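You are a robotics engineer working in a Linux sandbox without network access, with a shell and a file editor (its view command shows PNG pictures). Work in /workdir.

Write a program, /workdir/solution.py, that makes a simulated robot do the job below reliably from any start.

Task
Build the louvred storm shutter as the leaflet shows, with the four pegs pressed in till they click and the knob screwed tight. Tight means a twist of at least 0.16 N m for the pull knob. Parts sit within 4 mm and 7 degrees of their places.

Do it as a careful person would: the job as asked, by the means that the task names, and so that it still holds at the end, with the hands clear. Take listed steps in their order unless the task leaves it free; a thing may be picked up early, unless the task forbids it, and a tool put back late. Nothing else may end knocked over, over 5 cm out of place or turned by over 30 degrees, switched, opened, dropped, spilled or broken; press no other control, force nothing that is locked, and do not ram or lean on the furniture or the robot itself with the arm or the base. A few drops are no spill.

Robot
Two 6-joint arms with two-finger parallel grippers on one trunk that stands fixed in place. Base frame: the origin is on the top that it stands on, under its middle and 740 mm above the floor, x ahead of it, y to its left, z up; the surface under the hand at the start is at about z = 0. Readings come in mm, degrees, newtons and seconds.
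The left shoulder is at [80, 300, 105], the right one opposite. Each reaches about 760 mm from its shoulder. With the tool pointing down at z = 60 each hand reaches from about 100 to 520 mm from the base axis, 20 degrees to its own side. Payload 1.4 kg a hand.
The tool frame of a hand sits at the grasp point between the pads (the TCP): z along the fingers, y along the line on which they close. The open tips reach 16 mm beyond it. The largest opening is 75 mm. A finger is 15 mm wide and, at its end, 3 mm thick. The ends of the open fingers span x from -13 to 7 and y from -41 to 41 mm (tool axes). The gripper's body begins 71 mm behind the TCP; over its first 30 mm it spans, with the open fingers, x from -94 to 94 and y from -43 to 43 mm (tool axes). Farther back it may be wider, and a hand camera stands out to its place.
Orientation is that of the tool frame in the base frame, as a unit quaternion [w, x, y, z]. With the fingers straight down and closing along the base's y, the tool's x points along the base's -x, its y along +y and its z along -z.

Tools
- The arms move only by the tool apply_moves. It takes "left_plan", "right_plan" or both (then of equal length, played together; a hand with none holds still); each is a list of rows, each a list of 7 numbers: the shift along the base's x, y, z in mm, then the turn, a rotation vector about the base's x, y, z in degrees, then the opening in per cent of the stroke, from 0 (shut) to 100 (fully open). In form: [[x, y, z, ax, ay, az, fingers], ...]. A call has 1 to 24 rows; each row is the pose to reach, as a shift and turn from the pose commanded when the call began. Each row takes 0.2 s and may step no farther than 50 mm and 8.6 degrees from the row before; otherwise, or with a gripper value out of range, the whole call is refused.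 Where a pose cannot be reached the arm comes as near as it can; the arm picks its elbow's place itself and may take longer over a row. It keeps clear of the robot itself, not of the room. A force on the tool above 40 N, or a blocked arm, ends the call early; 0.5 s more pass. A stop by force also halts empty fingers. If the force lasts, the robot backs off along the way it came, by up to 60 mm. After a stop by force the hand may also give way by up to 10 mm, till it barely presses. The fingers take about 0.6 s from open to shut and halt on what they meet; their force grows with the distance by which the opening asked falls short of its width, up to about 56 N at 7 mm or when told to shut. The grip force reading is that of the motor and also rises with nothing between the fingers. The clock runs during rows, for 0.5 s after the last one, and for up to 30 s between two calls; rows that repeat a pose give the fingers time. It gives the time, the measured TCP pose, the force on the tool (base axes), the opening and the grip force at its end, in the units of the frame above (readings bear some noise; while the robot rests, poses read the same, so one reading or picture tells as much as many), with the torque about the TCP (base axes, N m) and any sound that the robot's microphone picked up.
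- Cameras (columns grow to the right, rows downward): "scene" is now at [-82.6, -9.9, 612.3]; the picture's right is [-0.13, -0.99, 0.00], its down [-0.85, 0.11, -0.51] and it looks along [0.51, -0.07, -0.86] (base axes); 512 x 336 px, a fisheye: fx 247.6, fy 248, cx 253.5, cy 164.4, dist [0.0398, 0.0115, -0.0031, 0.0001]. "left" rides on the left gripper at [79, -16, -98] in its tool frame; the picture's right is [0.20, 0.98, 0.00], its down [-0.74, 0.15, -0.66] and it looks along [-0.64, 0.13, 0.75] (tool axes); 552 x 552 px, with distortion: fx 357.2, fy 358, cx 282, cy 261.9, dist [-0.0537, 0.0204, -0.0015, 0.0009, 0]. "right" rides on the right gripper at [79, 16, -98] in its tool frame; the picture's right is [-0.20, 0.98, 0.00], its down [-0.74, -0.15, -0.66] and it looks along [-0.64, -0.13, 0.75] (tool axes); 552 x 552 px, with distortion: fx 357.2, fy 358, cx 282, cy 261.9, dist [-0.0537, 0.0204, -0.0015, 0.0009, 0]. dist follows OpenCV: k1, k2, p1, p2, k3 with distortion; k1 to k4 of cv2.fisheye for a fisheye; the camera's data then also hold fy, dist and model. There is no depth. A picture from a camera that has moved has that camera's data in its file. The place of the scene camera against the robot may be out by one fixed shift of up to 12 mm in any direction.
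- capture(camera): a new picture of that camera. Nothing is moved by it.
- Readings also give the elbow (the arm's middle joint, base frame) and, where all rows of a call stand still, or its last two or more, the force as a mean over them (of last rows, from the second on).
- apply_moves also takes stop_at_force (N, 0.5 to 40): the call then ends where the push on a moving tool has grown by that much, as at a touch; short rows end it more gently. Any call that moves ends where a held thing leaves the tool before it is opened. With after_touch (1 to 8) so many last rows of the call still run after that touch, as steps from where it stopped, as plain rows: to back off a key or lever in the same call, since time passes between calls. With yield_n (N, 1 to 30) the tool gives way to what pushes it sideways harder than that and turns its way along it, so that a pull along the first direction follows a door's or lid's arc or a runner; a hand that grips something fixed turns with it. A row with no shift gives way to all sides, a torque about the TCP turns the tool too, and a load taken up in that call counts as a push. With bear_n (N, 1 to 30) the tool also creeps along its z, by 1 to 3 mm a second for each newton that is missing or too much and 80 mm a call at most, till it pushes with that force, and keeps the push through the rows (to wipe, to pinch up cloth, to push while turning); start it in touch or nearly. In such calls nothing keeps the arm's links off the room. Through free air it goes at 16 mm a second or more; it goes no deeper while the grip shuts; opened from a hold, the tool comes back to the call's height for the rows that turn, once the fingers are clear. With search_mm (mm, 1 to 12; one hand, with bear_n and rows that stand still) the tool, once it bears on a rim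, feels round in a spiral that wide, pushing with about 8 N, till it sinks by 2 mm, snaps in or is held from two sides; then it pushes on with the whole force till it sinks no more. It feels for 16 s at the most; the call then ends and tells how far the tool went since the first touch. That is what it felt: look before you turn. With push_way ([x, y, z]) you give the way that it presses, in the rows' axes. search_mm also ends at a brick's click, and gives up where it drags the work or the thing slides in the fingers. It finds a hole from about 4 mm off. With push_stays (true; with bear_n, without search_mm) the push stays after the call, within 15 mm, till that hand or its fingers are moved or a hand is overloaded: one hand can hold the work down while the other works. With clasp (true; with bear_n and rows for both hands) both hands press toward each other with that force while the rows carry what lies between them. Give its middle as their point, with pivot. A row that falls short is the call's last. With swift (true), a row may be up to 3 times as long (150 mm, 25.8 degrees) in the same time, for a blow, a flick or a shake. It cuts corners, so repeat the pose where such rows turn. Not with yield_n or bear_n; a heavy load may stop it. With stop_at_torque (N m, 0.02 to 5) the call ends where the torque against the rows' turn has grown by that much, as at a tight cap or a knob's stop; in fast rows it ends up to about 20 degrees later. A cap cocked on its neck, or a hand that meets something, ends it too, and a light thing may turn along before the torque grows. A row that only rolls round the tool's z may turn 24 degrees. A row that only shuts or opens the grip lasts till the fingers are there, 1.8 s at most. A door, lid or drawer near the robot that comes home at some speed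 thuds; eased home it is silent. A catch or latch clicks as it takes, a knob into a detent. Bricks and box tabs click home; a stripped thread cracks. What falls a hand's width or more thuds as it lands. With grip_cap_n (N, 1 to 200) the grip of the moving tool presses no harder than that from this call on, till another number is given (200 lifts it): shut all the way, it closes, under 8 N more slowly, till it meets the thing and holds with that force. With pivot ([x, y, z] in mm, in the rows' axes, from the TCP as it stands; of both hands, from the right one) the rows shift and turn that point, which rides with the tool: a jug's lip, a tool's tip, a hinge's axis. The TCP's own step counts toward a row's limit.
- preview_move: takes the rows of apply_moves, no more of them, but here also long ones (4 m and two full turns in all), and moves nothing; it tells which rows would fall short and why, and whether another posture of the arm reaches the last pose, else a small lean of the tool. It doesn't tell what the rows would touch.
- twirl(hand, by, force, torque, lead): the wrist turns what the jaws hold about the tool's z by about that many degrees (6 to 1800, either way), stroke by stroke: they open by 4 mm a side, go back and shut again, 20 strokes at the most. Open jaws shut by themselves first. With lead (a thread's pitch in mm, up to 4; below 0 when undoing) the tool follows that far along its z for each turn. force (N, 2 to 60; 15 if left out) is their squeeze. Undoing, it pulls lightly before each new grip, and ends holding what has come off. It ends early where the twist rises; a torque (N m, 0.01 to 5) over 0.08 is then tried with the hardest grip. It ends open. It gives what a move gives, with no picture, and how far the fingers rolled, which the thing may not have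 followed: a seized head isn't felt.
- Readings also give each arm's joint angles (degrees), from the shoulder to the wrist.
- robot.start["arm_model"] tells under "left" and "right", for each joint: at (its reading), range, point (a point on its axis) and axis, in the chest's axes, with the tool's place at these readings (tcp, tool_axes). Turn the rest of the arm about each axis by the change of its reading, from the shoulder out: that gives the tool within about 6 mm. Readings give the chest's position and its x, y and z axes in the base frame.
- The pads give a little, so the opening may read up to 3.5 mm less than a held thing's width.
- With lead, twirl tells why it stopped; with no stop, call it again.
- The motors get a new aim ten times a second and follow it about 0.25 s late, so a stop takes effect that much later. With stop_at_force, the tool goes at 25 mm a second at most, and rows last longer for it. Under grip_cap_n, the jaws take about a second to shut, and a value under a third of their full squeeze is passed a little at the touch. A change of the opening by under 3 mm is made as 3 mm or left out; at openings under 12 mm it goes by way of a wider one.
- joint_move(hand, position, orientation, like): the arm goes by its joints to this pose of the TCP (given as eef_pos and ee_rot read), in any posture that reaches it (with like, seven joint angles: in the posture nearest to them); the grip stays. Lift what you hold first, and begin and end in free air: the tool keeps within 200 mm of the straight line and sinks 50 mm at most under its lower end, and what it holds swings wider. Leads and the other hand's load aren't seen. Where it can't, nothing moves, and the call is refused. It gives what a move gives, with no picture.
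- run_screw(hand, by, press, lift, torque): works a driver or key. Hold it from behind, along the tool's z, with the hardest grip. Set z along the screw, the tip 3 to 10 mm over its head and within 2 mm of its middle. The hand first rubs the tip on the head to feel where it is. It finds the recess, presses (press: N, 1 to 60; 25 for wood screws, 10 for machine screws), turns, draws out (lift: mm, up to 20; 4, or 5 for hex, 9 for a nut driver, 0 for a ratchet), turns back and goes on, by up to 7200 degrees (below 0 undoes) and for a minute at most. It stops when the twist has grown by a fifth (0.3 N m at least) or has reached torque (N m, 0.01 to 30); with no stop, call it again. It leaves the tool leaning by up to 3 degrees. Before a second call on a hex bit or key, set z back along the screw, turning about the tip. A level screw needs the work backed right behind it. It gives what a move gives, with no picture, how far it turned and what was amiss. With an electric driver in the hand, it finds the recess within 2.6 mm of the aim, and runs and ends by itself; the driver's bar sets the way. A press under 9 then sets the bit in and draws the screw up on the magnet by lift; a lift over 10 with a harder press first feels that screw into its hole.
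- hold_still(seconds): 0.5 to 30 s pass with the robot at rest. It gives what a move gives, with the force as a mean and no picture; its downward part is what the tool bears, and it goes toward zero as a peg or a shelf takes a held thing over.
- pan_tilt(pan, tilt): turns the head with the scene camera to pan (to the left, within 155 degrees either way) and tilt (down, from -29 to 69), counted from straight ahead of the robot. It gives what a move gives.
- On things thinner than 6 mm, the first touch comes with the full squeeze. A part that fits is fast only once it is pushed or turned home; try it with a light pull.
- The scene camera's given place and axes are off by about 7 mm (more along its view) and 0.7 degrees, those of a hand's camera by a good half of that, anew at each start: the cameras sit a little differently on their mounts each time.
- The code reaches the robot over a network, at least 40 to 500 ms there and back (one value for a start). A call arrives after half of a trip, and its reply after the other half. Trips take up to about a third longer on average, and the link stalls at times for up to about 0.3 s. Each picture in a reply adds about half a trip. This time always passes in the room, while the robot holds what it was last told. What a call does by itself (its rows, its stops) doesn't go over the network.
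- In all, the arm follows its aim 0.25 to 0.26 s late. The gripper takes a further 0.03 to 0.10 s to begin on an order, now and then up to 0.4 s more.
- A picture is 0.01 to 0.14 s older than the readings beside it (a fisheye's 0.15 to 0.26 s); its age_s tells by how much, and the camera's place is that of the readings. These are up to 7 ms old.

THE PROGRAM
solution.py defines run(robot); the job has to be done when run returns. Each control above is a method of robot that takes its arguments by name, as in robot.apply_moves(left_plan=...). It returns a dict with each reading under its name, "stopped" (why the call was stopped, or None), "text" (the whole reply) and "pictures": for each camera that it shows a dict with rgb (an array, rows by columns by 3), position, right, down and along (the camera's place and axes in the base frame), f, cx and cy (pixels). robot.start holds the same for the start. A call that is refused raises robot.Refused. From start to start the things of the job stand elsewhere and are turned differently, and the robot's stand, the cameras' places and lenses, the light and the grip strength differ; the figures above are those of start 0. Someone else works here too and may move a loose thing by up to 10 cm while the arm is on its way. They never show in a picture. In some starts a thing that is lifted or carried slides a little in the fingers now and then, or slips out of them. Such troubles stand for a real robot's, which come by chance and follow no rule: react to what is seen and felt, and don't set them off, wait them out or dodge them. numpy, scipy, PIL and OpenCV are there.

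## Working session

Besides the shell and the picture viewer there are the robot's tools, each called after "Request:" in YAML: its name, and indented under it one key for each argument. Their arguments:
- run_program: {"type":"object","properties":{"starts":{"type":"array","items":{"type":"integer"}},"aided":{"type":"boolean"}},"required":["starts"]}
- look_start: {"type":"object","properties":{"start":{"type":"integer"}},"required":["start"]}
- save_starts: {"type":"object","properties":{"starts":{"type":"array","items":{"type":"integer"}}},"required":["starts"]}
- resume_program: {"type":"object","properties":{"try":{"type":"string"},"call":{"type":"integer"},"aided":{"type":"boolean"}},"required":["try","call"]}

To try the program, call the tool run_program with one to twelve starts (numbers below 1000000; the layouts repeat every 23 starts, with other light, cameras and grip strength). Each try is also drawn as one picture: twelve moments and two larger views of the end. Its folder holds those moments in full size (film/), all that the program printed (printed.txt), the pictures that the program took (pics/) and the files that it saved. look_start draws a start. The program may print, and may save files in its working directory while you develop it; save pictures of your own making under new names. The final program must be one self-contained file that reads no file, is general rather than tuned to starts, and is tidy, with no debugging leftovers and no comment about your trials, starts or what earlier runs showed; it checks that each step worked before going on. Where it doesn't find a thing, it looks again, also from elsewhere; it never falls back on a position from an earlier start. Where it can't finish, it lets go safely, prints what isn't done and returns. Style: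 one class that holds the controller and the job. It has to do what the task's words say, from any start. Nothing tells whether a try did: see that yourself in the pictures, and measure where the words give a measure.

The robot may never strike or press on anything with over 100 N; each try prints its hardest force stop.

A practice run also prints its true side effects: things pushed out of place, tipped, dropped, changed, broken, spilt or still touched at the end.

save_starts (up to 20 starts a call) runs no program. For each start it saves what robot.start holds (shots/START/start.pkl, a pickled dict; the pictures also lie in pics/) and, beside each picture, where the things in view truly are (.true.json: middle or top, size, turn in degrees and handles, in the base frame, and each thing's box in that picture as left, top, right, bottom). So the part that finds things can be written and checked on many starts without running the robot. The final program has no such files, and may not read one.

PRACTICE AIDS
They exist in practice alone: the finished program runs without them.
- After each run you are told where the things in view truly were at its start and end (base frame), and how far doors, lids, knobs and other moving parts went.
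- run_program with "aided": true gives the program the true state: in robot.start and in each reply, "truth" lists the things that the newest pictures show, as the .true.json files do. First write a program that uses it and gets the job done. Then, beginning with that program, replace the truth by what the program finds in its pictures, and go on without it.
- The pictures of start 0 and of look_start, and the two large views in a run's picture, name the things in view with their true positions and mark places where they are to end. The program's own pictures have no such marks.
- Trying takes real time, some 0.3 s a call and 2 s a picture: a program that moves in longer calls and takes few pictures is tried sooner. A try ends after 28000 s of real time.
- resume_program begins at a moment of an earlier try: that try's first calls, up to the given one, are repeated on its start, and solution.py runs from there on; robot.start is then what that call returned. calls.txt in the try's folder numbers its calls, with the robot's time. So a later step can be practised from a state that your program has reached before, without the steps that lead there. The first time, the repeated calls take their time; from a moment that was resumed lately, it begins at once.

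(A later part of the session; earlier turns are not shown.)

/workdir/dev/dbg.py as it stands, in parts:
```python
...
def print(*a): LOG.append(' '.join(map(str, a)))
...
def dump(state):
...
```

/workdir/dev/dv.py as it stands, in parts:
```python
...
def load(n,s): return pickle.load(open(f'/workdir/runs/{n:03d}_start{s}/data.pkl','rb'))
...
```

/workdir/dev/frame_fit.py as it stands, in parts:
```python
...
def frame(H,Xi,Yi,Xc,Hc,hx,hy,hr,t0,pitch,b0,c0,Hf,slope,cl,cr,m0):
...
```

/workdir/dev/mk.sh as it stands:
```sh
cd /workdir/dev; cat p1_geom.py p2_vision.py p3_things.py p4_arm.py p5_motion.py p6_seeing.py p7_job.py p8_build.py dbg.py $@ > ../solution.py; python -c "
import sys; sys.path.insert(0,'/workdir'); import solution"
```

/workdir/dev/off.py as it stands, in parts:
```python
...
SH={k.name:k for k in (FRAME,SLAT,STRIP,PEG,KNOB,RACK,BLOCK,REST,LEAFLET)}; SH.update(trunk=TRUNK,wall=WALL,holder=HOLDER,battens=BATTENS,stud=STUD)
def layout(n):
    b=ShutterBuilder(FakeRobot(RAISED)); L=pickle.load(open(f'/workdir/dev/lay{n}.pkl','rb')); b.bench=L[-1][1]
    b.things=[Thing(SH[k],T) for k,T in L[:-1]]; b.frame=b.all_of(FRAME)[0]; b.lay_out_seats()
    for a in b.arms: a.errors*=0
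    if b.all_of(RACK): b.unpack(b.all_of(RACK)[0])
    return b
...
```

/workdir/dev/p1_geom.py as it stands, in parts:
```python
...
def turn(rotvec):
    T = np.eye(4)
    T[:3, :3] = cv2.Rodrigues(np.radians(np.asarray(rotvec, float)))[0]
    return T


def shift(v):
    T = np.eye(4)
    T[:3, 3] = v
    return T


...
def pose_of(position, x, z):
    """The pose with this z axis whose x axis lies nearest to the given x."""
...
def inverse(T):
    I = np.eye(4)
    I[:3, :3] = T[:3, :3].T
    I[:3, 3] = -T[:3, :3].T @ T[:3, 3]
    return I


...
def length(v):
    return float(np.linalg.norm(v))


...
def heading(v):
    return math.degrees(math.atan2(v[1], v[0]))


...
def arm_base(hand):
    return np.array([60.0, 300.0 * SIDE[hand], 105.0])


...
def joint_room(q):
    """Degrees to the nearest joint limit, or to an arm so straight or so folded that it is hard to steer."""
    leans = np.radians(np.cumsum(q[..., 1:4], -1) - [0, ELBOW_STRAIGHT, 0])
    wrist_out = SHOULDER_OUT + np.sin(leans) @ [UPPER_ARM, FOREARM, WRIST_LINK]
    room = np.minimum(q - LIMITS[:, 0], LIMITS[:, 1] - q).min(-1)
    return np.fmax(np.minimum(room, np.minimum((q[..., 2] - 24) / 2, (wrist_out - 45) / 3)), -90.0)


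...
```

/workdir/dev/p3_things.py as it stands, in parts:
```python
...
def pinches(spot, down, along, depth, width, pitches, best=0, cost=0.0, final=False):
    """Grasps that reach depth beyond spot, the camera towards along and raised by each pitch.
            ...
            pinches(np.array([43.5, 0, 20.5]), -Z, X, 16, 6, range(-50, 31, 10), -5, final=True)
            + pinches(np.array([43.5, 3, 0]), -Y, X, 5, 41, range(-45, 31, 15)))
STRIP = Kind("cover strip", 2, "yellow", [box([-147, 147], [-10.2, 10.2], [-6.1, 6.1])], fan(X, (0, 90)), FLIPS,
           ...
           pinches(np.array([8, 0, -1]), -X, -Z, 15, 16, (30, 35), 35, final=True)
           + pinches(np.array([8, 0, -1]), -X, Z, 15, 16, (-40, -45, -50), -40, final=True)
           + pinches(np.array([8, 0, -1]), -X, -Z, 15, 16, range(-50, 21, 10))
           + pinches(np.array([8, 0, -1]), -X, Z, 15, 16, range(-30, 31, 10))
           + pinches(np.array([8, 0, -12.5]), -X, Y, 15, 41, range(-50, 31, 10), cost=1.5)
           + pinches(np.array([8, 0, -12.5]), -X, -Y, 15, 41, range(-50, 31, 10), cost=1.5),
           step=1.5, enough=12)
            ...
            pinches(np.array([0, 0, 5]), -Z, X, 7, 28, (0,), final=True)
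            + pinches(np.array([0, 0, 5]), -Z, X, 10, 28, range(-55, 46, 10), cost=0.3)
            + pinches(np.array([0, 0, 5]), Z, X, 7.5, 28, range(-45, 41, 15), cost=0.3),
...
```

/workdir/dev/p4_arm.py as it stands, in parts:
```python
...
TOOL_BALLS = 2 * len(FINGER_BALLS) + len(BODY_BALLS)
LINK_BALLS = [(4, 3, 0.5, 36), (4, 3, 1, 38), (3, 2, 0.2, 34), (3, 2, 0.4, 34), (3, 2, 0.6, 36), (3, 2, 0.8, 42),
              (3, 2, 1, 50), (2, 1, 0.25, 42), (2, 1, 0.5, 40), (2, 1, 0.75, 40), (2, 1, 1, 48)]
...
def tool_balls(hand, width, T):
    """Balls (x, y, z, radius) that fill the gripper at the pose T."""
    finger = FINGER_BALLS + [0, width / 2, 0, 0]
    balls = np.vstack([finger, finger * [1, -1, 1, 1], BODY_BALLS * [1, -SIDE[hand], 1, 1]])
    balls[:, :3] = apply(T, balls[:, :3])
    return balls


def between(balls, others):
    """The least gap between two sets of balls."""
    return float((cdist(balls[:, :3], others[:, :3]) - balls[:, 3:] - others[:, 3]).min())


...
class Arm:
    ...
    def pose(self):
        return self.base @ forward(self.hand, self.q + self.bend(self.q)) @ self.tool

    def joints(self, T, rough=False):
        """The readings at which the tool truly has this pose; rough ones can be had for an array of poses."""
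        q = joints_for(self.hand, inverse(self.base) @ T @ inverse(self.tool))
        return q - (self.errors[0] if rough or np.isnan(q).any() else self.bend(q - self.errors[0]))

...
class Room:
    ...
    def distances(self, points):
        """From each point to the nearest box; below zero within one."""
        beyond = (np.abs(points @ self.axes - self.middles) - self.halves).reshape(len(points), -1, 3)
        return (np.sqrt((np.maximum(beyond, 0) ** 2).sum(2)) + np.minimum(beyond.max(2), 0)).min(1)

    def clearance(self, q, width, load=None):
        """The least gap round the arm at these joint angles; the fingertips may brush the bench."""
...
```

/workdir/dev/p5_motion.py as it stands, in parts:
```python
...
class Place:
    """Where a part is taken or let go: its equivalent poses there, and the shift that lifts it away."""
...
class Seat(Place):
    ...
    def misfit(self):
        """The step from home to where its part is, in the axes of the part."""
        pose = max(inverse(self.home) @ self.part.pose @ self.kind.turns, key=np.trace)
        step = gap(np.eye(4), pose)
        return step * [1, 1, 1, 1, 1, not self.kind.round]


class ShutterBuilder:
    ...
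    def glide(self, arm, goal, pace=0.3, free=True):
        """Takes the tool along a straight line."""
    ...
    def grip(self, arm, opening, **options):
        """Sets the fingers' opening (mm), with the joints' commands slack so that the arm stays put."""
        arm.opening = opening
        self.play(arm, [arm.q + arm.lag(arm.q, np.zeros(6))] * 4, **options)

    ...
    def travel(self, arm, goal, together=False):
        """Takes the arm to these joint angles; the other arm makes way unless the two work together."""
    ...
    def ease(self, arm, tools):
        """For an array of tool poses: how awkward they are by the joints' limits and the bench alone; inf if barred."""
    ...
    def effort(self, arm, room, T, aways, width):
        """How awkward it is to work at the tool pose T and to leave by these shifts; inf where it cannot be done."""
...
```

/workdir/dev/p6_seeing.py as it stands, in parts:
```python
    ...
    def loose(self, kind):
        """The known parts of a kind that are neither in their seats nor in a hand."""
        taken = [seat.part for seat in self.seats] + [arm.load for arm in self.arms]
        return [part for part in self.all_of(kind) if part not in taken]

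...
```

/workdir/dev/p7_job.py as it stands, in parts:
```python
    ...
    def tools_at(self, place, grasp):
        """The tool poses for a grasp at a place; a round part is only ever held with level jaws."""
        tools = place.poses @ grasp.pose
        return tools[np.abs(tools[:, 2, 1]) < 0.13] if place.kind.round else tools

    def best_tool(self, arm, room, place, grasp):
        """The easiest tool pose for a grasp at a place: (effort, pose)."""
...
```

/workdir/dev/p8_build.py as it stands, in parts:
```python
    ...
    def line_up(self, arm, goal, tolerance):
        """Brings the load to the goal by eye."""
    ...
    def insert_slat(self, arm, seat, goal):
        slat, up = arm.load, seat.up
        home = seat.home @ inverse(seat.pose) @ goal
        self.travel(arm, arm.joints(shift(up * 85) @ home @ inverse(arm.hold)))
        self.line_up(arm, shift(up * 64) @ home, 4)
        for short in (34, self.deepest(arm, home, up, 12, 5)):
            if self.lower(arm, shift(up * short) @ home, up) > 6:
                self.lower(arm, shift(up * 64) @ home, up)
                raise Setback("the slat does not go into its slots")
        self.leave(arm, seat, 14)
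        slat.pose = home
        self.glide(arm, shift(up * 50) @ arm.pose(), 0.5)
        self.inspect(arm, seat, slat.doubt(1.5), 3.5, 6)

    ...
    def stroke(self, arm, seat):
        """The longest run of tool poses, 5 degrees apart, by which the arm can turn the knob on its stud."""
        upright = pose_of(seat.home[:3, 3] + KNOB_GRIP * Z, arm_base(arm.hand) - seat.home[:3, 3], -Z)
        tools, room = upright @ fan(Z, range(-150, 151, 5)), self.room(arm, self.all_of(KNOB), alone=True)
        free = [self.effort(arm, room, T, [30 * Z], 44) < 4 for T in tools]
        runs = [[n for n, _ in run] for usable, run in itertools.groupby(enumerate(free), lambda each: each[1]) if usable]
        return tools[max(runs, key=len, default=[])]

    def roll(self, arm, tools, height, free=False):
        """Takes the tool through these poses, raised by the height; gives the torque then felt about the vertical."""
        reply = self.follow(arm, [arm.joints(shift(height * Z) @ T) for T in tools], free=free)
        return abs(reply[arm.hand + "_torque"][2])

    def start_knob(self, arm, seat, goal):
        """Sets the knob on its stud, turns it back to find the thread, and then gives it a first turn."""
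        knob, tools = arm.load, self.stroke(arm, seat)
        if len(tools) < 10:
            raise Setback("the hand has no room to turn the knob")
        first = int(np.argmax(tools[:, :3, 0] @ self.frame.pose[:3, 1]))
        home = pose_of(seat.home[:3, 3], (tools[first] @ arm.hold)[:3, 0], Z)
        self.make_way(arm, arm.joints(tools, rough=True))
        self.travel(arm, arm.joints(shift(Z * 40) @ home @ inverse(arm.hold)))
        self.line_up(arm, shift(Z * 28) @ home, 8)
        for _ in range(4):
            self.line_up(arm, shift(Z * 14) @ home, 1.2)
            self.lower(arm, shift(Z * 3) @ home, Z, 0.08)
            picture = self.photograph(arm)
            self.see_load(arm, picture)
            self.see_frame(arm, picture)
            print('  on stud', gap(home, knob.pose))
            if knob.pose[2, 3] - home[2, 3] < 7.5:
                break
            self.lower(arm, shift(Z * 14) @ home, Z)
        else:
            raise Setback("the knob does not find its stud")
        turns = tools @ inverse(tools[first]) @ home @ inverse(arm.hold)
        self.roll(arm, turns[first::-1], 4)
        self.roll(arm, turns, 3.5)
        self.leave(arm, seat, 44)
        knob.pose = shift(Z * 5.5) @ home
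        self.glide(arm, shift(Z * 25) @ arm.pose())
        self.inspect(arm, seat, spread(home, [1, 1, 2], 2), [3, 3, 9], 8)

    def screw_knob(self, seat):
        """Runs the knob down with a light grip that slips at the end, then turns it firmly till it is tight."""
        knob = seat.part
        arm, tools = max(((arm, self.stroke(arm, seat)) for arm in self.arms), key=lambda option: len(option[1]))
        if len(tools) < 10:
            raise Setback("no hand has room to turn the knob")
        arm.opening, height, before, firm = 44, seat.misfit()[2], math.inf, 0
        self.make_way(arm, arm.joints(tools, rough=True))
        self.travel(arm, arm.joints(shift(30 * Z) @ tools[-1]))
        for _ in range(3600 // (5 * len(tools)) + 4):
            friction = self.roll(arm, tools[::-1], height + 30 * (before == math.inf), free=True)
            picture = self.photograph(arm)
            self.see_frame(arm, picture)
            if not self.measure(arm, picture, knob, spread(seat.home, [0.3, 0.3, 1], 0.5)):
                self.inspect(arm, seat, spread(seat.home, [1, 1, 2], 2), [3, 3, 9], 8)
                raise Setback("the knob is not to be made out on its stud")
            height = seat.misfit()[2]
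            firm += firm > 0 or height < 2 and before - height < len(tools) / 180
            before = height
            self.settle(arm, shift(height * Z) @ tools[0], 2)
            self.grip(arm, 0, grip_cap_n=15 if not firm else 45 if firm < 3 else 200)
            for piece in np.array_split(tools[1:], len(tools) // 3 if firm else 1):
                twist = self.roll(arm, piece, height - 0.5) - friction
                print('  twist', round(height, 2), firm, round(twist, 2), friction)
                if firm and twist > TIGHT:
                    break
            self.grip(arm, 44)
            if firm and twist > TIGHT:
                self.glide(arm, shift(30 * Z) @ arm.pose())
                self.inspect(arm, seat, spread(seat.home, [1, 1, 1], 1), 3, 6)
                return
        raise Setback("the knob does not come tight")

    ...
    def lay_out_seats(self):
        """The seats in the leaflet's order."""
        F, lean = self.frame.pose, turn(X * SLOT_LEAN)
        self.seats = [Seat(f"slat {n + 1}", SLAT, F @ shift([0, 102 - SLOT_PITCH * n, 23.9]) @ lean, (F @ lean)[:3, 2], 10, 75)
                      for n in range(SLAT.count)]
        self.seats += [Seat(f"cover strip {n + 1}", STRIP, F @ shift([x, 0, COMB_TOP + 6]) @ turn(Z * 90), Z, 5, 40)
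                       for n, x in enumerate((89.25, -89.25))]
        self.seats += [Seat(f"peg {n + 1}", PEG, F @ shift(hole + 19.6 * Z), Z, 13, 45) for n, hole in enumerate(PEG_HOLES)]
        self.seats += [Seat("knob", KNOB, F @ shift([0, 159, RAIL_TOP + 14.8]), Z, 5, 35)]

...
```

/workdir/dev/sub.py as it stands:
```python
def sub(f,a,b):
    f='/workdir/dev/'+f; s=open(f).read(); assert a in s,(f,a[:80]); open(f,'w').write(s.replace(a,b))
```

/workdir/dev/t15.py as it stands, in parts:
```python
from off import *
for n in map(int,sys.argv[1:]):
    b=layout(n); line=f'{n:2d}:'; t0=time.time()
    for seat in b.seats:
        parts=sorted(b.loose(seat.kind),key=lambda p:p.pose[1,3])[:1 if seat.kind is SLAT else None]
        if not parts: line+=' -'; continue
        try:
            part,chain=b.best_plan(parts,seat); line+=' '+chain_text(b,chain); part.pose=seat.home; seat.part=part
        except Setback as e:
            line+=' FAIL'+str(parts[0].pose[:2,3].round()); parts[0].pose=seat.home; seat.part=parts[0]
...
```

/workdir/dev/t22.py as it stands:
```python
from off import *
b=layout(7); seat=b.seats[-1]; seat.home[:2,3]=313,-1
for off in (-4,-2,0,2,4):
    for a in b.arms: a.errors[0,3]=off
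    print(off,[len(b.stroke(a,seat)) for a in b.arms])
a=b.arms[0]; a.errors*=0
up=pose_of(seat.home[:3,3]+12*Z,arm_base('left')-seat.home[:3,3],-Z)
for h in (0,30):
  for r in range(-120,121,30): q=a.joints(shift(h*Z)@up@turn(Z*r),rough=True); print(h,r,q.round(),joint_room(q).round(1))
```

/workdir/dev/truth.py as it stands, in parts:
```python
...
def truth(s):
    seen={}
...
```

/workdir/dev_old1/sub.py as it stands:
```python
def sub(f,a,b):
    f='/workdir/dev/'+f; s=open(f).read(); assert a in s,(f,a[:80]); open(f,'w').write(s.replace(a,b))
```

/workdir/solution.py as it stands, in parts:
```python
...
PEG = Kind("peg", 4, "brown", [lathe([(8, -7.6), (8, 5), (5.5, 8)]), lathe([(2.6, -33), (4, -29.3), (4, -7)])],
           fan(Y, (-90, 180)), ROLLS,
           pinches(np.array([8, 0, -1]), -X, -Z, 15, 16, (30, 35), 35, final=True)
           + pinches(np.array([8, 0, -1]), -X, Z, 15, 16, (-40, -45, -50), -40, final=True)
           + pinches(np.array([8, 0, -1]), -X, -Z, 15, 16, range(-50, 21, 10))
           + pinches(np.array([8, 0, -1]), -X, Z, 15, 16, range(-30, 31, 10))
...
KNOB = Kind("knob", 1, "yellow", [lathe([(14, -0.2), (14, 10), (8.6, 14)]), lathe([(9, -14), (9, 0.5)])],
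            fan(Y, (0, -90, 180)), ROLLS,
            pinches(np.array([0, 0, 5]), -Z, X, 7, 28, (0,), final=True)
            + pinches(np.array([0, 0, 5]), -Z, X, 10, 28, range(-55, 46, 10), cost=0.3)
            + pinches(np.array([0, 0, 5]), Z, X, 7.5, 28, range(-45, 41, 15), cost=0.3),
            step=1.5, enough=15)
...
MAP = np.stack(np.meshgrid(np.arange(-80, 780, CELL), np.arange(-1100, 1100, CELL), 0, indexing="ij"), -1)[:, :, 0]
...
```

```bash
cd /workdir/dev; python - <<'EOF'
from sub import sub
sub('p8_build.py','''        free = [self.effort(arm, room, T, [30 * Z], 44) < 4 for T in tools]
        runs = [[n for n, _ in run] for usable, run in itertools.groupby(enumerate(free), lambda each: each[1]) if usable]
        return tools[max(runs, key=len, default=[])]
''','''        free = [self.effort(arm, room, T, [6 * Z], 44) < math.inf for T in tools]
        runs = [[n for n, _ in run] for usable, run in itertools.groupby(enumerate(free), lambda each: each[1]) if usable]
        tools = tools[max(runs, key=len, default=[])]
        ends = np.flatnonzero(self.ease(arm, shift(35 * Z) @ tools) < math.inf)
        return tools[ends[0]:ends[-1] + 1] if len(ends) else tools[:0]
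''')
sub('p8_build.py','''np.argmax(tools[:, :3, 0] @ self.frame.pose[:3, 1]))''','''np.argmin(self.ease(arm, shift(35 * Z) @ tools) - tools[:, :3, 0] @ self.frame.pose[:3, 1]))''')
sub('p8_build.py','''shift(Z * 40) @ home @ inverse(arm.hold)))
        self.line_up(arm, shift(Z * 28) @ home, 8)''','''shift(Z * 35) @ home @ inverse(arm.hold)))
        self.line_up(arm, shift(Z * 25) @ home, 8)''')
sub('p8_build.py','''        self.travel(arm, arm.joints(shift(30 * Z) @ tools[-1]))
        for _ in range(3600 // (5 * len(tools)) + 4):
            friction = self.roll(arm, tools[::-1], height + 30 * (before == math.inf), free=True)
''','''        self.travel(arm, arm.joints(shift(32 * Z) @ tools[0]))
        for _ in range(3600 // (5 * len(tools)) + 4):
''')
sub('p8_build.py','''            for piece in np.array_split(tools[1:], len(tools) // 3 if firm else 1):
                twist = self.roll(arm, piece, height - 0.5) - friction
                print('  twist', round(height, 2), firm, round(twist, 2), friction)
                if firm and twist > TIGHT:
                    break
            self.grip(arm, 44)
            if firm and twist > TIGHT:
                self.glide(arm, shift(30 * Z) @ arm.pose())
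''','''            for piece in np.array_split(np.arange(1, len(tools)), len(tools) // 3 if firm else 1):
                twist = self.roll(arm, tools[piece], height - 0.5) - friction
                print('  twist', round(height, 2), firm, round(twist, 2), friction)
                if firm and twist > TIGHT:
                    break
            self.grip(arm, 44)
            felt = self.roll(arm, tools[piece[-1]::-1], height, free=True)
            friction = friction if firm else felt
            if firm and twist > TIGHT:
                self.glide(arm, shift(30 * Z) @ arm.pose())
''')
sub('p8_build.py','''arm.opening, height, before, firm = 44, seat.misfit()[2], math.inf, 0''','''arm.opening, before, friction, firm = 44, math.inf, 0.0, 0''')
EOF
python t22.py | head -5
cat > t23.py <<'EOF'
from off import *
b=layout(int(sys.argv[1])); k=int(sys.argv[2])
for seat in b.seats[:k]:
    p=sorted(b.loose(seat.kind),key=lambda p:p.pose[1,3])[0]; p.pose=seat.home; seat.part=p
seat=b.seats[k]; part=sorted(b.loose(seat.kind),key=lambda p:p.pose[1,3])[0]; print(part.pose[:3,3],part.pose[:3,0],seat.home[:3,3])
for a in b.arms:
    room=b.room(a,[part],alone=True)
    for name,place in (('pick',Place(part.shape,part.pose)),('seat',seat)):
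        print(a.hand,name,np.array([b.best_tool(a,room,place,g)[0] for g in part.shape.grasps[:9]]))
        if name=='pick' and a.hand=='left':
          for gi in (0,2,4,6):
            for T in b.tools_at(place,part.shape.grasps[gi]):
                if T[2,2]<0:
                  q=a.joints(T,rough=True); print('   ',gi,q.round(),joint_room(q).round(),[round(room.clearance(a.joints(shift(w)@T,rough=True),24),1) for w in (0*Z,60*Z,-55*T[:3,2])] if joint_room(q)>0 else '')
EOF
python t23.py 15 4; python t23.py 20 3
```

```text
-4 [47, 47]
-2 [47, 47]
0 [47, 47]
2 [47, 47]
4 [47, 47]
[261.98 179.35  28.5 ] [ 0.95 -0.32  0.  ] [ 268.25 -231.03   23.9 ]
left pick [ inf  inf  inf  inf 0.93 1.12 1.83  inf  inf]
    0 [  26.   42.   77.  111.   84. -175.] -57.0 
    0 [ 50. -61. 163.  32. 114.  21.] 12.0 [np.float64(-10.6), -25.4, -32.7]
    2 [  27.   22.   97.   90.   86. -172.] -54.0 
    2 [ 39. -37. 149.  40. 100.  17.] 26.0 [-17.6, 0.7, -15.1]
    4 [  29.    4.  117.   69.   88. -169.] -51.0 
    4 [ 33. -15. 134.  51.  92.  14.] 37.0 [7.0, 30.6, 24.2]
    6 [  33.  -14.  137.   47.   92. -166.] -48.0 
    6 [ 29.   5. 120.  65.  88.  11.] 23.0 [np.float64(10.6), 37.8, np.float64(40.9)]
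left seat [inf inf inf inf inf inf inf inf inf]
right pick [inf inf inf inf inf inf inf inf inf]
right seat [inf inf inf inf inf inf inf inf inf]
[238.  386.   28.5] [0.93 0.38 0.  ] [302.4   45.13  23.9 ]
left pick [inf inf inf inf inf inf inf inf inf]
    0 [-24.  34.  90. 106.  92. 179.] -61.0 
    0 [-36. -82. 164.  49.  79.  -9.] 1.0 [np.float64(-56.3), -72.0, -49.7]
    2 [-25.  15. 107.  88.  91. 178.] -60.0 
    2 [-29. -51. 153.  48.  87.  -6.] 20.0 [-77.4, -32.5, -50.2]
    4 [-25.  -4. 125.  69.  91. 177.] -59.0 
    4 [-26. -25. 141.  55.  89.  -4.] 33.0 [-41.5, -10.6, -19.2]
    6 [-26. -24. 144.  51.  89. 176.] -58.0 
    6 [-25.  -3. 128.  65.  91.  -3.] 23.0 [-5.8, 5.6, 10.7]
left seat [inf inf inf inf inf inf inf inf inf]
right pick [inf inf inf inf inf inf inf inf inf]
right seat [1.12 0.9  0.76 0.65 0.56 0.5  0.51 0.68 5.77]
```

```bash
cd /workdir/dev; cat > t23.py <<'EOF'
from off import *
b=layout(int(sys.argv[1])); k=int(sys.argv[2])
for seat in b.seats[:k]:
    p=sorted(b.loose(seat.kind),key=lambda p:p.pose[1,3])[0]; p.pose=seat.home; seat.part=p
seat=b.seats[k]; part=sorted(b.loose(seat.kind),key=lambda p:p.pose[1,3])[0]; print(part.pose[:3,3],part.pose[:3,0],seat.home[:3,3])
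place=seat if sys.argv[3]=='seat' else Place(part.shape,part.pose)
def why(a,room,q,w):
    balls=a.balls(q,w); e=TOOL_BALLS+len(LINK_BALLS); own,mov=balls[e-3:e],np.delete(balls,range(TOOL_BALLS,e),0); free=np.delete(balls,[e-2,e-1],0)
    d=room.distances(free[:,:3])-free[:,3]; return f'box {d.min():.0f}@{d.argmin()} own {between(mov,own)-20:.0f}'
for a in b.arms:
    room=b.room(a,[part],alone=True)
    for gi in map(int,sys.argv[4].split(',')):
        for T in b.tools_at(place,part.shape.grasps[gi]):
            q=a.joints(T,rough=True)
            if T[2,2]<0 and joint_room(q)>-12: print(a.hand,gi,q.round(),joint_room(q).round(),why(a,room,q,12 if place is seat else part.shape.grasps[gi].opening),'|',joint_room(a.joints(shift(place.away)@T,rough=True)).round(),why(a,room,a.joints(shift(place.away)@T,rough=True),12))
EOF
python t23.py 15 4 seat 1,2,3,4,5,6,7,8;python t23.py 15 6 seat 1,3,5,6,7,8; python t23.py 20 3 pick 5,6,7,8
```

```text
[261.98 179.35  28.5 ] [ 0.95 -0.32  0.  ] [ 268.25 -231.03   23.9 ]
right 1 [-31. -50. 163.  39.  41.  -3.] 12.0 box -29@66 own -32 | 23.0 box 29@66 own -52
right 2 [-27. -35. 156.  43.  44.  -9.] 19.0 box -11@66 own -45 | 20.0 box 47@66 own -35
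right 3 [-23. -23. 149.  48.  46. -13.] 26.0 box 6@66 own -51 | 16.0 box 56@26 own -25
right 4 [-19. -12. 142.  53.  49. -17.] 33.0 box 20@66 own -39 | 11.0 box 55@26 own -13
right 5 [-15.  -2. 134.  60.  52. -20.] 28.0 box 22@0 own -18 | 7.0 box 54@26 own 2
right 6 [-12.   8. 127.  67.  54. -23.] 21.0 box 22@2 own -4 | 1.0 box 55@26 own 9
right 7 [ -9.  17. 120.  74.  57. -26.] 14.0 box 12@51 own 8 | -4.0 box 54@51 own 13
right 8 [ -6.  26. 114.  81.  60. -28.] 7.0 box -1@58 own 18 | -9.0 box 45@51 own 20
[281.93 238.05  28.5 ] [ 0.95 -0.32  0.  ] [ 268.58 -299.03   23.9 ]
right 1 [-54. -21. 151.  53.  36. -40.] 24.0 box -29@66 own -57 | 13.0 box 29@66 own -23
right 3 [-41.  -7. 138.  60.  47. -39.] 28.0 box 2@38 own -37 | 7.0 box 38@26 own 14
right 5 [-31.   7. 126.  70.  57. -38.] 18.0 box 2@38 own 8 | -1.0 box 38@26 own 34
right 6 [-26.  15. 120.  75.  61. -38.] 13.0 box 2@38 own 18 | -5.0 box 38@28 own 37
right 7 [-22.  22. 114.  81.  65. -38.] 7.0 box -5@51 own 31 | -10.0 box 38@28 own 43
right 8 [-18.  30. 108.  86.  68. -39.] 2.0 box -10@58 own 32 | -14.0 box 38@28 own 50
[238.  386.   28.5] [0.93 0.38 0.  ] [302.4   45.13  23.9 ]
left 5 [-26. -14. 134.  59.  90.  -3.] 29.0 box 11@6 own -18 | 14.0 box 48@0 own 2
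left 6 [-25.  -3. 128.  65.  91.  -3.] 23.0 box 11@6 own -6 | 9.0 box 49@2 own 6
left 7 [-25.   7. 122.  71.  91.  -3.] 17.0 box 10@11 own 6 | 3.0 box 49@2 own 7
left 8 [-25.  17. 116.  77.  91.  -2.] 11.0 box -1@25 own 14 | -2.0 box 49@2 own 12
```

```bash
cd /workdir; ls shots | tr '\n' ' '; echo; cat dev/truth.py | head -30; python - <<'EOF'
import json,glob,collections
L=collections.defaultdict(dict)
for f in glob.glob('/workdir/shots/*/pics/*.true.json')+glob.glob('/workdir/shots/*/*.true.json'):
    n=int(f.split('/')[3])%23; d=json.load(open(f))
    if n==0 and not L[0]: print(str(d)[:400])
    for t in (d if isinstance(d,list) else d.get('things',[])):
        p=t.get('middle') or t.get('top'); L[n][(t['name'],round(p[0]/15),round(p[1]/15))]=(t['name'],p,t.get('turn'))
for n in sorted(L):
    c=collections.Counter(v[0] for v in L[n].values()); fr=[v[1][:2] for v in L[n].values() if v[0]=='shutter frame']
    print(n,fr,[c[k] for k in ('louvre slat','cover strip','shutter peg','pull knob')],[v[1][:2] for v in L[n].values() if v[0] in('pull knob','slat holder')])
EOF
```

```text
0 1 10 11 12 13 14 15 16 17 18 19 2 20 21 22 3 4 5 6 7 8 9 
import json,glob
def truth(s):
    seen={}
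    for f in sorted(glob.glob(f'/workdir/shots/{s%23}/pics/*.true.json')):
        for t in json.load(open(f))['things']: seen[(t['name'],tuple(t['centre']))]=t
    return list(seen.values())
if __name__=='__main__':
    rows=[]
    for s in range(23):
        T=truth(s); g=lambda n:[t for t in T if t['name']==n]
        f=lambda t:'(%d,%d)'%tuple(t['centre'][:2])
        fr=(g('shutter frame') or [dict(centre=[0,999])])[0]
        rows.append((fr['centre'][1],f"{s:2d} F{f(fr)} H{' '.join(f(t)+str(int(t['yaw'])) for t in g('slat holder'))} S {' '.join(f(t)+'%d/%d'%(t['yaw'],t['tilt']) for t in g('cover strip'))} P {' '.join(f(t)+str(int(t['yaw'])) for t in g('shutter peg'))} K {' '.join(f(t) for t in g('pull knob'))}"))
    for r in sorted(rows): print(r[1])Traceback (most recent call last):
  File "<stdin>", line 7, in <module>
TypeError: 'NoneType' object is not subscriptable
```

```bash
cd /workdir/dev; python truth.py | cut -c1-190; python -c "
from truth import *
for t in truth(22):
    if t['name'] in ('cover strip','shutter peg','pull knob','leaflet','peg block','bead rest','slat holder'): print({k:v for k,v in t.items() if k not in ('box',)})
print({t['name'] for s in range(23) for t in truth(s)})" | cut -c1-200
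```

```text
 1 F(313,-360) H S (320,-596)-1/0 (320,-650)-1/0 P (126,-512)44 (126,-740)-171 (673,-615)-38 (217,-848)-97 K (407,-836)
11 F(263,-310) H S (168,-630)176/5 (552,-689)-159/0 P (265,-767)89 (50,-449)-56 (74,-495)-159 (432,-788)-12 K (50,-763)
 2 F(313,-260) H(344,78)-89 S (225,-487)4/5 (372,-541)3/0 P (318,-773)139 (494,-449)87 (75,-593)-169 K (494,-327)
 3 F(313,-260) H(360,105)-84 S (520,-281)-82/0 (361,-545)-1/0 P (84,-520)175 (110,-451)-53 (58,-653)-26 K 
 5 F(313,-260) H(237,114)-113 S (339,-494)-173/0 (376,-564)11/0 P (383,-742)171 (42,-477)-128 (54,-586)-74 K 
 6 F(313,-260) H(442,101)-90 S (224,-760)-22/0 (134,-517)-171/3 P (143,-607)151 (91,-436)-93 (500,-369)-94 K (642,-637)
14 F(313,-260) H(276,65)-96 S (179,-477)178/0 (317,-570)3/0 P (71,-542)134 K (474,-361)
18 F(313,-260) H S (320,-477)179/3 (590,-597)84/0 P (184,-574)123 (331,-720)-140 (227,-736)34 (484,-425)58 K (51,-536)
15 F(263,-210) H(252,137)-110 S (143,-438)4/4 (288,-512)0/0 P (93,-503)-123 (523,-481)16 (191,-700)175 (439,-434)29 K 
 7 F(313,-160) H(340,187)-90 S (310,-417)-2/0 (308,-471)-2/0 P (136,-584)-94 (509,-240)-63 (549,-534)166 K (431,-534)
13 F(313,-160) H(239,200)-89 S (291,-418)-4/0 (310,-675)17/0 P (80,-427)153 (489,-188)-23 (506,-298)54 K (473,-363)
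17 F(313,-160) H(408,212)-54 S (294,-398)-5/0 (259,-468)177/0 P (112,-525)63 (444,-478)-174 (476,-556)-41 (467,-242)-28 K (312,-655)
22 F(313,-60) H(386,297)-65 S (298,-281)173/28 (338,-362)0/0 P (424,-569)-175 (555,-390)-141 K (614,-411)
20 F(313,40) H(245,378)-67 S (271,-211)-3/0 (269,-265)-3/0 P (274,-417)-62 (145,-93)-105 (103,-433)-162 K 
10 F(313,240) H S (124,20)85/0 (462,-118)-81/14 P (293,-225)139 (175,-244)-105 (200,-25)-167 (474,116)-156 K (655,-6)
 0 F(0,999) H(295,273)-96 S (295,-289)1/0 (296,-343)1/0 P (480,-382)97 (29,-166)-167 (143,-530)126 (502,-162)72 K (543,-330)
 4 F(0,999) H S (188,-491)-5/4 (338,-562)0/0 P (412,-743)-43 (558,-669)18 (470,-500)-168 (154,-558)150 K (555,-426)
 8 F(0,999) H(328,464)-88 S (210,-72)-5/90 (306,-161)3/0 P (508,-308)-34 (340,-269)-99 (186,-317)-145 (484,-115)77 K (545,-146)
 9 F(0,999) H(373,396)-76 S (301,-178)-180/0 (275,-274)-1/0 P (91,-124)42 (26,-140)-179 (365,-467)-78 (354,-382)-178 K (279,-428)
12 F(0,999) H(394,390)-79 S (338,-208)0/0 (338,-262)0/0 P (565,-306)-106 (545,-237)46 (519,-131)69 (48,-143)-112 K (350,-469)
16 F(0,999) H S (286,-169)-3/0 (283,-223)-3/0 P (261,-411)129 (495,-276)-51 (432,-320)-15 (468,-95)154 K (487,-390)
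19 F(0,999) H S (297,-502)173/0 (338,-562)0/0 P (81,-633)-47 (150,-575)-136 (484,-629)-73 (468,-424)-47 K (538,-596)
21 F(0,999) H(198,75)-129 S (433,-571)-179/0 (236,-772)-151/0 P (119,-571)-125 (446,-665)-137 K (538,-427)
{'name': 'cover strip', 'centre': [298.0, -281.0, 18.0], 'size': [294.0, 20.0, 12.0], 'yaw': 173.0, 'tilt': 28, 'foot_top_z': [0.0, 36.0]}
{'name': 'cover strip', 'centre': [338.0, -362.0, 20.0], 'size': [294.0, 20.0, 12.0], 'yaw': 0.0, 'tilt': 0, 'foot_top_z': [14.0, 26.0]}
{'name': 'shutter peg', 'centre': [424.0, -569.0, 8.0], 'size': [16.0, 16.0, 41.0], 'yaw': -175.0, 'tilt': 90, 'foot_top_z': [-2.0, 18.0]}
{'name': 'shutter peg', 'centre': [555.0, -390.0, 8.0], 'size': [16.0, 16.0, 41.0], 'yaw': -141.0, 'tilt': 90, 'foot_top_z': [0.0, 16.0]}
{'name': 'pull knob', 'centre': [614.0, -411.0, 14.0], 'size': [28.0, 28.0, 28.0], 'yaw': -43.0, 'tilt': 0, 'foot_top_z': [0.0, 28.0]}
{'name': 'slat holder', 'centre': [386.0, 297.0, 11.0], 'size': [222.0, 140.0, 22.0], 'yaw': -65.0, 'tilt': 0, 'foot_top_z': [0.0, 22.0]}
{'name': 'peg block', 'centre': [293.0, -445.0, 11.0], 'size': [50.0, 190.0, 22.0], 'yaw': -90.0, 'tilt': 0, 'foot_top_z': [0.0, 22.0]}
{'name': 'bead rest', 'centre': [338.0, -335.0, 7.0], 'size': [100.0, 196.0, 14.0], 'yaw': -90.0, 'tilt': 0, 'foot_top_z': [0.0, 14.0]}
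{'slat holder', 'cover strip', 'shutter frame', 'peg block', 'paint tin', 'louvre slat', 'shutter peg', 'bead rest', 'leaflet', 'pull knob'}
```

```bash
cd /workdir/dev; cat > t24.py <<'EOF'
from off import *
b=layout(6); a=b.arms[1]; b.things=b.things[:1]; room=b.room(a,alone=True)
for kind,spot,down,along,w,depths in ((KNOB,[0,0,5],-Z,X,28,(10,6,3)),(PEG,[8,0,-1],-X,Z,16,(15,12,10))):
  for depth in depths:
    line=f'{kind.name} depth {depth}:'
    for pitch in (-40,-45,-48,-51,-54,-57,-60):
        g=pinches(np.array(spot),down,along,depth,w,(pitch,))[0]; best=0
        rest=kind.rests[0]; T0=rest@g.pose; T0=turn(-Z*heading(T0[:3,2]))@T0
        for r in range(600,760,2):
            T=shift(arm_base('right')*[1,1,0]+r*X)@T0; q=a.joints(T,rough=True)
            if joint_room(q)>4: best=r
            if joint_room(q)>0: edge=r
        B=tool_balls('right',w+18,T0); h=B[:,2]-B[:,3]
        line+=f'  {pitch}: {best}/{edge} cam {h[-1]:.0f}'
    print(line)
EOF
python t24.py; python - <<'EOF'
import cv2,pickle,numpy as np
S={s['n']:s for s in pickle.load(open('/workdir/runs/026_start16/store.pkl','rb'))}
im=S[74]['data']['rgb'][::-1,::-1,::-1][:140,400:]
cv2.imwrite('/workdir/v/a.png',cv2.resize(np.clip(im*1.5,0,255).astype(np.uint8),None,fx=3,fy=3,interpolation=cv2.INTER_CUBIC))
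EOF
```

```text
knob depth 10:  -40: 638/642 cam 32  -45: 660/664 cam 20  -48: 672/676 cam 13  -51: 684/688 cam 5  -54: 696/700 cam -2  -57: 706/712 cam -10  -60: 716/722 cam -18
knob depth 6:  -40: 636/642 cam 36  -45: 658/664 cam 24  -48: 672/676 cam 17  -51: 684/688 cam 9  -54: 694/700 cam 2  -57: 706/710 cam -6  -60: 716/720 cam -14
knob depth 3:  -40: 636/640 cam 39  -45: 658/662 cam 27  -48: 670/674 cam 20  -51: 682/688 cam 12  -54: 694/698 cam 5  -57: 706/710 cam -3  -60: 716/720 cam -11
peg depth 15:  -40: 638/644 cam 25  -45: 660/664 cam 12  -48: 672/678 cam 5  -51: 684/690 cam -3  -54: 696/700 cam -10  -57: 706/712 cam -18  -60: 718/722 cam -26
peg depth 12:  -40: 638/642 cam 28  -45: 660/664 cam 15  -48: 672/676 cam 8  -51: 684/688 cam 0  -54: 696/700 cam -7  -57: 706/710 cam -15  -60: 716/722 cam -23
peg depth 10:  -40: 638/642 cam 30  -45: 660/664 cam 17  -48: 672/676 cam 10  -51: 684/688 cam 2  -54: 696/700 cam -5  -57: 706/710 cam -13  -60: 716/720 cam -21
```

```bash
cd /workdir/dev; cat > tl.py <<'EOF'
# truth-based layouts -> layN.pkl (true positions; gaps filled from the old surveys)
from off import *
from truth import truth
import shutil
FY={1:-360,11:-310,2:-260,3:-260,4:-260,5:-260,6:-260,14:-260,18:-260,21:-260,15:-210,7:-160,13:-160,17:-160,19:-260,0:-60,22:-60,20:40,12:40,9:40,16:90,8:140,10:240}
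os.makedirs('oldlay',exist_ok=True)
for f in glob.glob('lay*.pkl'):
    if not os.path.exists('oldlay/'+f): shutil.copy(f,'oldlay/'+f)
for n in range(23):
    T=truth(n); g=lambda k:[t for t in T if t['name']==k]; old=pickle.load(open(f'oldlay/lay{n}.pkl','rb'))[:-1] if os.path.exists(f'oldlay/lay{n}.pkl') else []
    P=lambda t,z=None:shift([*t['centre'][:2],t['centre'][2] if z is None else z])@turn(Z*t['yaw'])
    F=shift([263 if n in(11,15) else 313,FY[n],0]); L=[('trunk',np.eye(4)),('wall',shift([0,FY[n]-725,0])),('frame',F),('battens',F),('stud',F)]
    new={'leaflet':[],'rack of slats':[P(t,0)@turn(Z*90) for t in g('slat holder')],'cover strip':[P(t)@turn(X*t['tilt']*(t['tilt']>20)) for t in g('cover strip')],
         'peg':[P(t)@turn(Y*90)@shift(12.5*Z) for t in g('shutter peg')],'knob':[P(t) for t in g('pull knob')],'peg block':[P(t,0)@turn(Z*90) for t in g('peg block')],'rest':[P(t,0)@turn(Z*90) for t in g('bead rest')]}
    if not new['rack of slats'] and g('louvre slat') and not [1 for k,_ in old if k=='rack of slats']: print(n,'slats',[(t['centre'],t['yaw']) for t in g('louvre slat')])
    for k,v in new.items():
        for kk,O in old:
            if kk==k and len(v)<SH[k].count and all(length(O[:2,3]-V[:2,3])>45 for V in v) and O[0,3]>-30: v.append(O)
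        if k=='peg':
            for V in v:
                for kk,O in old:
                    if kk==k and length(O[:2,3]-V[:2,3])<45 and O is not V: print('+' if O[:3,2]@V[:3,2]>0 else '-',end='')
        if k=='leaflet' and not v: v.append(pose_of([625,FY[n]+10,0],-Y,Z))
        if k=='rack of slats' and not v: v.append(shift([330,FY[n]+350,0])); print(n,'no rack')
        L+=[(k,V) for V in v]
    bench=(MAP[...,1]>FY[n]-715)&(MAP[...,1]<FY[n]+700)
    pickle.dump(L+[('bench',bench)],open(f'lay{n}.pkl','wb'))
EOF
python tl.py; python -c "
import pickle,numpy as np
for n in (2,10,15,16): print([ (k,T[:2,3].round(),T[:2,0].round(2)) for k,T in pickle.load(open(f'oldlay/lay{n}.pkl','rb'))[:-1] if k in('leaflet',)], np.ptp(np.nonzero(pickle.load(open(f'oldlay/lay{n}.pkl','rb'))[-1][1][0]))*2)"
```

```text
-+--1 slats [([252.0, 67.0, 29.0], -124.0), ([235.0, 41.0, 29.0], -124.0), ([218.0, 15.0, 29.0], -124.0), ([200.0, -10.0, 29.0], -124.0), ([183.0, -36.0, 29.0], -124.0), ([166.0, -62.0, 29.0], -124.0), ([148.0, -87.0, 29.0], -124.0)]
1 no rack
++---+-------++++--11 slats [([390.0, 93.0, 29.0], -119.0), ([376.0, 66.0, 29.0], -119.0), ([361.0, 39.0, 29.0], -119.0), ([346.0, 12.0, 29.0], -119.0), ([331.0, -15.0, 29.0], -119.0), ([316.0, -43.0, 29.0], -119.0), ([301.0, -70.0, 29.0], -119.0)]
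11 no rack
-+--+-+-----+--+18 slats [([215.0, 189.0, 29.0], -90.0), ([215.0, 158.0, 29.0], -90.0), ([215.0, 127.0, 29.0], -90.0), ([215.0, 96.0, 29.0], -90.0), ([215.0, 65.0, 29.0], -90.0), ([215.0, 34.0, 29.0], -90.0), ([215.0, 3.0, 29.0], -90.0)]
18 no rack
19 slats [([159.0, 156.0, 29.0], -78.0), ([166.0, 125.0, 29.0], -78.0), ([172.0, 95.0, 29.0], -78.0), ([178.0, 65.0, 29.0], -78.0), ([185.0, 34.0, 29.0], -78.0), ([191.0, 4.0, 29.0], -78.0), ([198.0, -26.0, 29.0], -78.0)]
19 no rack
+-+-+[('leaflet', array([ 603., -261.]), array([-0.21, -0.98]))] 1396
[('leaflet', array([590., 248.]), array([ 0.27, -0.96]))] 1428
[('leaflet', array([ 449., -164.]), array([-0.01, -1.  ]))] 1420
[('leaflet', array([590., 131.]), array([ 0.16, -0.99]))] 1422
```

```bash
cd /workdir/dev; python - <<'EOF'
from sub import sub
sub('tl.py',"""    if not new['rack of slats'] and g('louvre slat') and not [1 for k,_ in old if k=='rack of slats']: print(n,'slats',[(t['centre'],t['yaw']) for t in g('louvre slat')])""",
"""    if len(g('louvre slat'))==7: new['rack of slats']=[shift(np.mean([t['centre'] for t in g('louvre slat')],0)*[1,1,0])@turn(Z*(g('louvre slat')[0]['yaw']+90))]""")
sub('tl.py',"print('+' if O[:3,2]@V[:3,2]>0 else '-',end='')","V[:]=V if O[:3,2]@V[:3,2]>0 else V@shift(-12.5*Z)@turn(X*180)@shift(12.5*Z)")
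sub('p3_things.py','''            + pinches(np.array([43.5, 3, 0]), -Y, X, 5, 41, range(-45, 31, 15)))''','''            + pinches(np.array([18, 0, 20.5]), -Z, X, 16, 6, range(-20, 21, 10), cost=2.5, final=True)
            + pinches(np.array([-20, 0, 20.5]), -Z, X, 16, 6, range(-20, 21, 20), cost=2.5)
            + pinches(np.array([43.5, 3, 0]), -Y, X, 5, 41, range(-45, 31, 15)))''')
sub('p3_things.py','''pinches(np.array([8, 0, -1]), -X, Z, 15, 16, (-40, -45, -50), -40, final=True)''','''pinches(np.array([8, 0, -1]), -X, Z, 15, 16, (-40, -44, -48), -40, final=True)''')
sub('p3_things.py','''           + pinches(np.array([8, 0, -1]), -X, -Z, 15, 16, range(-50, 21, 10))
''','''           + pinches(np.array([8, 0, -1]), -X, -Z, 15, 16, (-48, *range(-40, 21, 10)))
''')
sub('p3_things.py','''           + pinches(np.array([8, 0, -12.5]), -X, Y, 15, 41, range(-50, 31, 10), cost=1.5)
           + pinches(np.array([8, 0, -12.5]), -X, -Y, 15, 41, range(-50, 31, 10), cost=1.5),''','''           + pinches(np.array([8, 0, -12.5]), -X, Y, 15, 41, (-48, *range(-40, 31, 10)), cost=1.5)
           + pinches(np.array([8, 0, -12.5]), -X, -Y, 15, 41, (-48, *range(-40, 31, 10)), cost=1.5),''')
sub('p3_things.py','''10, 28, range(-55, 46, 10), cost=0.3)''','''10, 28, (-51, -48, *range(-45, 46, 10)), cost=0.3)''')
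sub('p8_build.py','(F @ lean)[:3, 2], 10, 75)','(F @ lean)[:3, 2], 10, 62)')
sub('p8_build.py','shift(up * 85) @ home','shift(up * 72) @ home')
EOF
python tl.py; (python t15.py 0 1 2 3 4 5 6 7 8 9 10 11 > /tmp/a.txt &  python t15.py 12 13 14 15 16 17 18 19 20 21 22 > /tmp/b.txt; wait); cat /tmp/a.txt /tmp/b.txt
```

```text
 0: L5>R4 L5>R4 L5>R4 L5>R4 L5>R4 L5>R4 L5>R4 | R10>@>R2 R5 | R10>@>R1 R16>@>R2 FAIL[ 498. -174.] FAIL[  17. -169.] | R5>@>L0 33s
 1: R4 R4 R3 R3 R2 R2 L4>R1 | R3 R3 | R16>@>R1 R24>@>R1 R6>@>L1 FAIL[ 683. -623.] | R2>@>R0 22s
 2: R4 R4 R4 R4 L5>R4 L5>R3 L4>R2 | R3 R3 | R1 R2 R2 R26>@>R1 | R0 6s
 3: R4 R3 R9 R9 L5>R4 L5>R3 L4>R2 | R3 R5 | R1 R2 R0 R0 | R4>@>R0 10s
 4: R4 R4 R4 R4 R9 R3 R2 | R3 R3 | R10>@>R1 R9>@>R1 R6>@>L2 R29>@>R1 | R5>@>R0 26s
 5: R5 R5 R5 L5>R4 L5>R4 L5>R3 L5>R2 | R3 R3 | R2 R2 R15>@>R2 R34>@>R2 | R1>@>R0 22s
 6: R3 R3 L2>R5 L2>R5 L5>R4 L4>R3 L4>R2 | R4 R2 | R0 R0 R9>@>L2 R7>@>R1 | FAIL[ 642. -637.] 8s
 7: R3 R2 R1 L5>R4 L5>R4 L5>R4 L5>R4 | R2 R2 | R3 R9>@>R0 R9>@>L2 R8>@>L1 | R0 11s
 8: L3 L2 L1 L1 L0 L5>R4 L3>R6 | R0 R16>L2 | R0 R24>@>R1 R33>@>R1 R25>@>R1 | R5>@>L0 18s
 9: L1 L0 L5>R4 L3>R6 L3>R6 L3>R6 L3>R6 | R1 R11>@>R3 | R1 R9>@>L4 R10>@>R1 R25>@>R1 | R6>@>L0 23s
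10: L4 L4 L3 L3 L2 L1 L1 | L3 R1 | L3 R9>@>L2 L9>@>L1 R25>@>R1 | R1>@>L0 9s
11: R11 R11 R11 R10 L4>R9 L4>R2 L4>R1 | R3 FAIL[ 552. -689.] | R3 R1 R25>@>L1 FAIL[ 444. -791.] | R0 6s
12: L1 L0 L3>R6 L3>R6 L3>R6 L3>R6 L3>R6 | R1 R3 | R2>@>R1 R33>@>R2 R33>@>R0 R26>@>R2 | R6>@>L0 32s
13: R3 R2 L5>R4 L5>R4 L5>R4 L6>R4 L12>R4 | R3 R2 | R9>@>R1 R9>@>R1 FAIL[  69. -421.] - R0 20s
14: R4 R4 R4 R4 R4 L5>R3 L4>R2 | R3 R3 | R2 R2 R2 R25>@>R1 | R0 5s
15: R5 R6 R7 L2>R11 L6>R11 L6>R11 L5>R10 | R3 R2>L1 | R4 R16>@>R1 R9>@>L2 R7>@>L1 | R6>@>R0 37s
16: L2 L1 L0 L5>R4 L5>R4 L5>R4 L3>R6 | R1 R2 | R1 R2 R10>@>L2 R14>@>R2 | R6>@>L0 13s
17: R2 R1 R1 R1 L5>R4 L5>R4 L5>R4 | R3 R4 | R10>@>R1 R9>@>R0 R9>@>L2 R8>@>L0 | R0 13s
18: R5 R5 R4 R4 R9 L5>R3 L4>R2 | R3 FAIL[ 590. -597.] | R2 R1 R24>@>R2 R16>@>R2 | R0 11s
19: R5 R5 R11 R11 R4 R4 R9 | R3 R3 | R10>@>R1 R10>@>R1 R9>@>L2 R26>@>R1 | R4>@>R0 19s
20: L1 L5>R4 L6>R4 L11>R4 L11>R4 L6>R4 L5>R4 | R1 R10>@>R2 | L2 R1 R7>@>R0 R6>@>L3 | R6>@>L0 14s
21: R4 R4 R4 R4 R4 L5>R3 L5>R2 | R2 R6 | R10>@>R1 R24>@>R2 - - R5>@>R0 11s
22: R0 R0 L3>R6 L5>R4 L5>R4 L5>R4 L5>R4 | R3 FAIL[ 298. -281.] | R4 R33>@>R2 R8>@>L2 - R4>@>L0 10s
```

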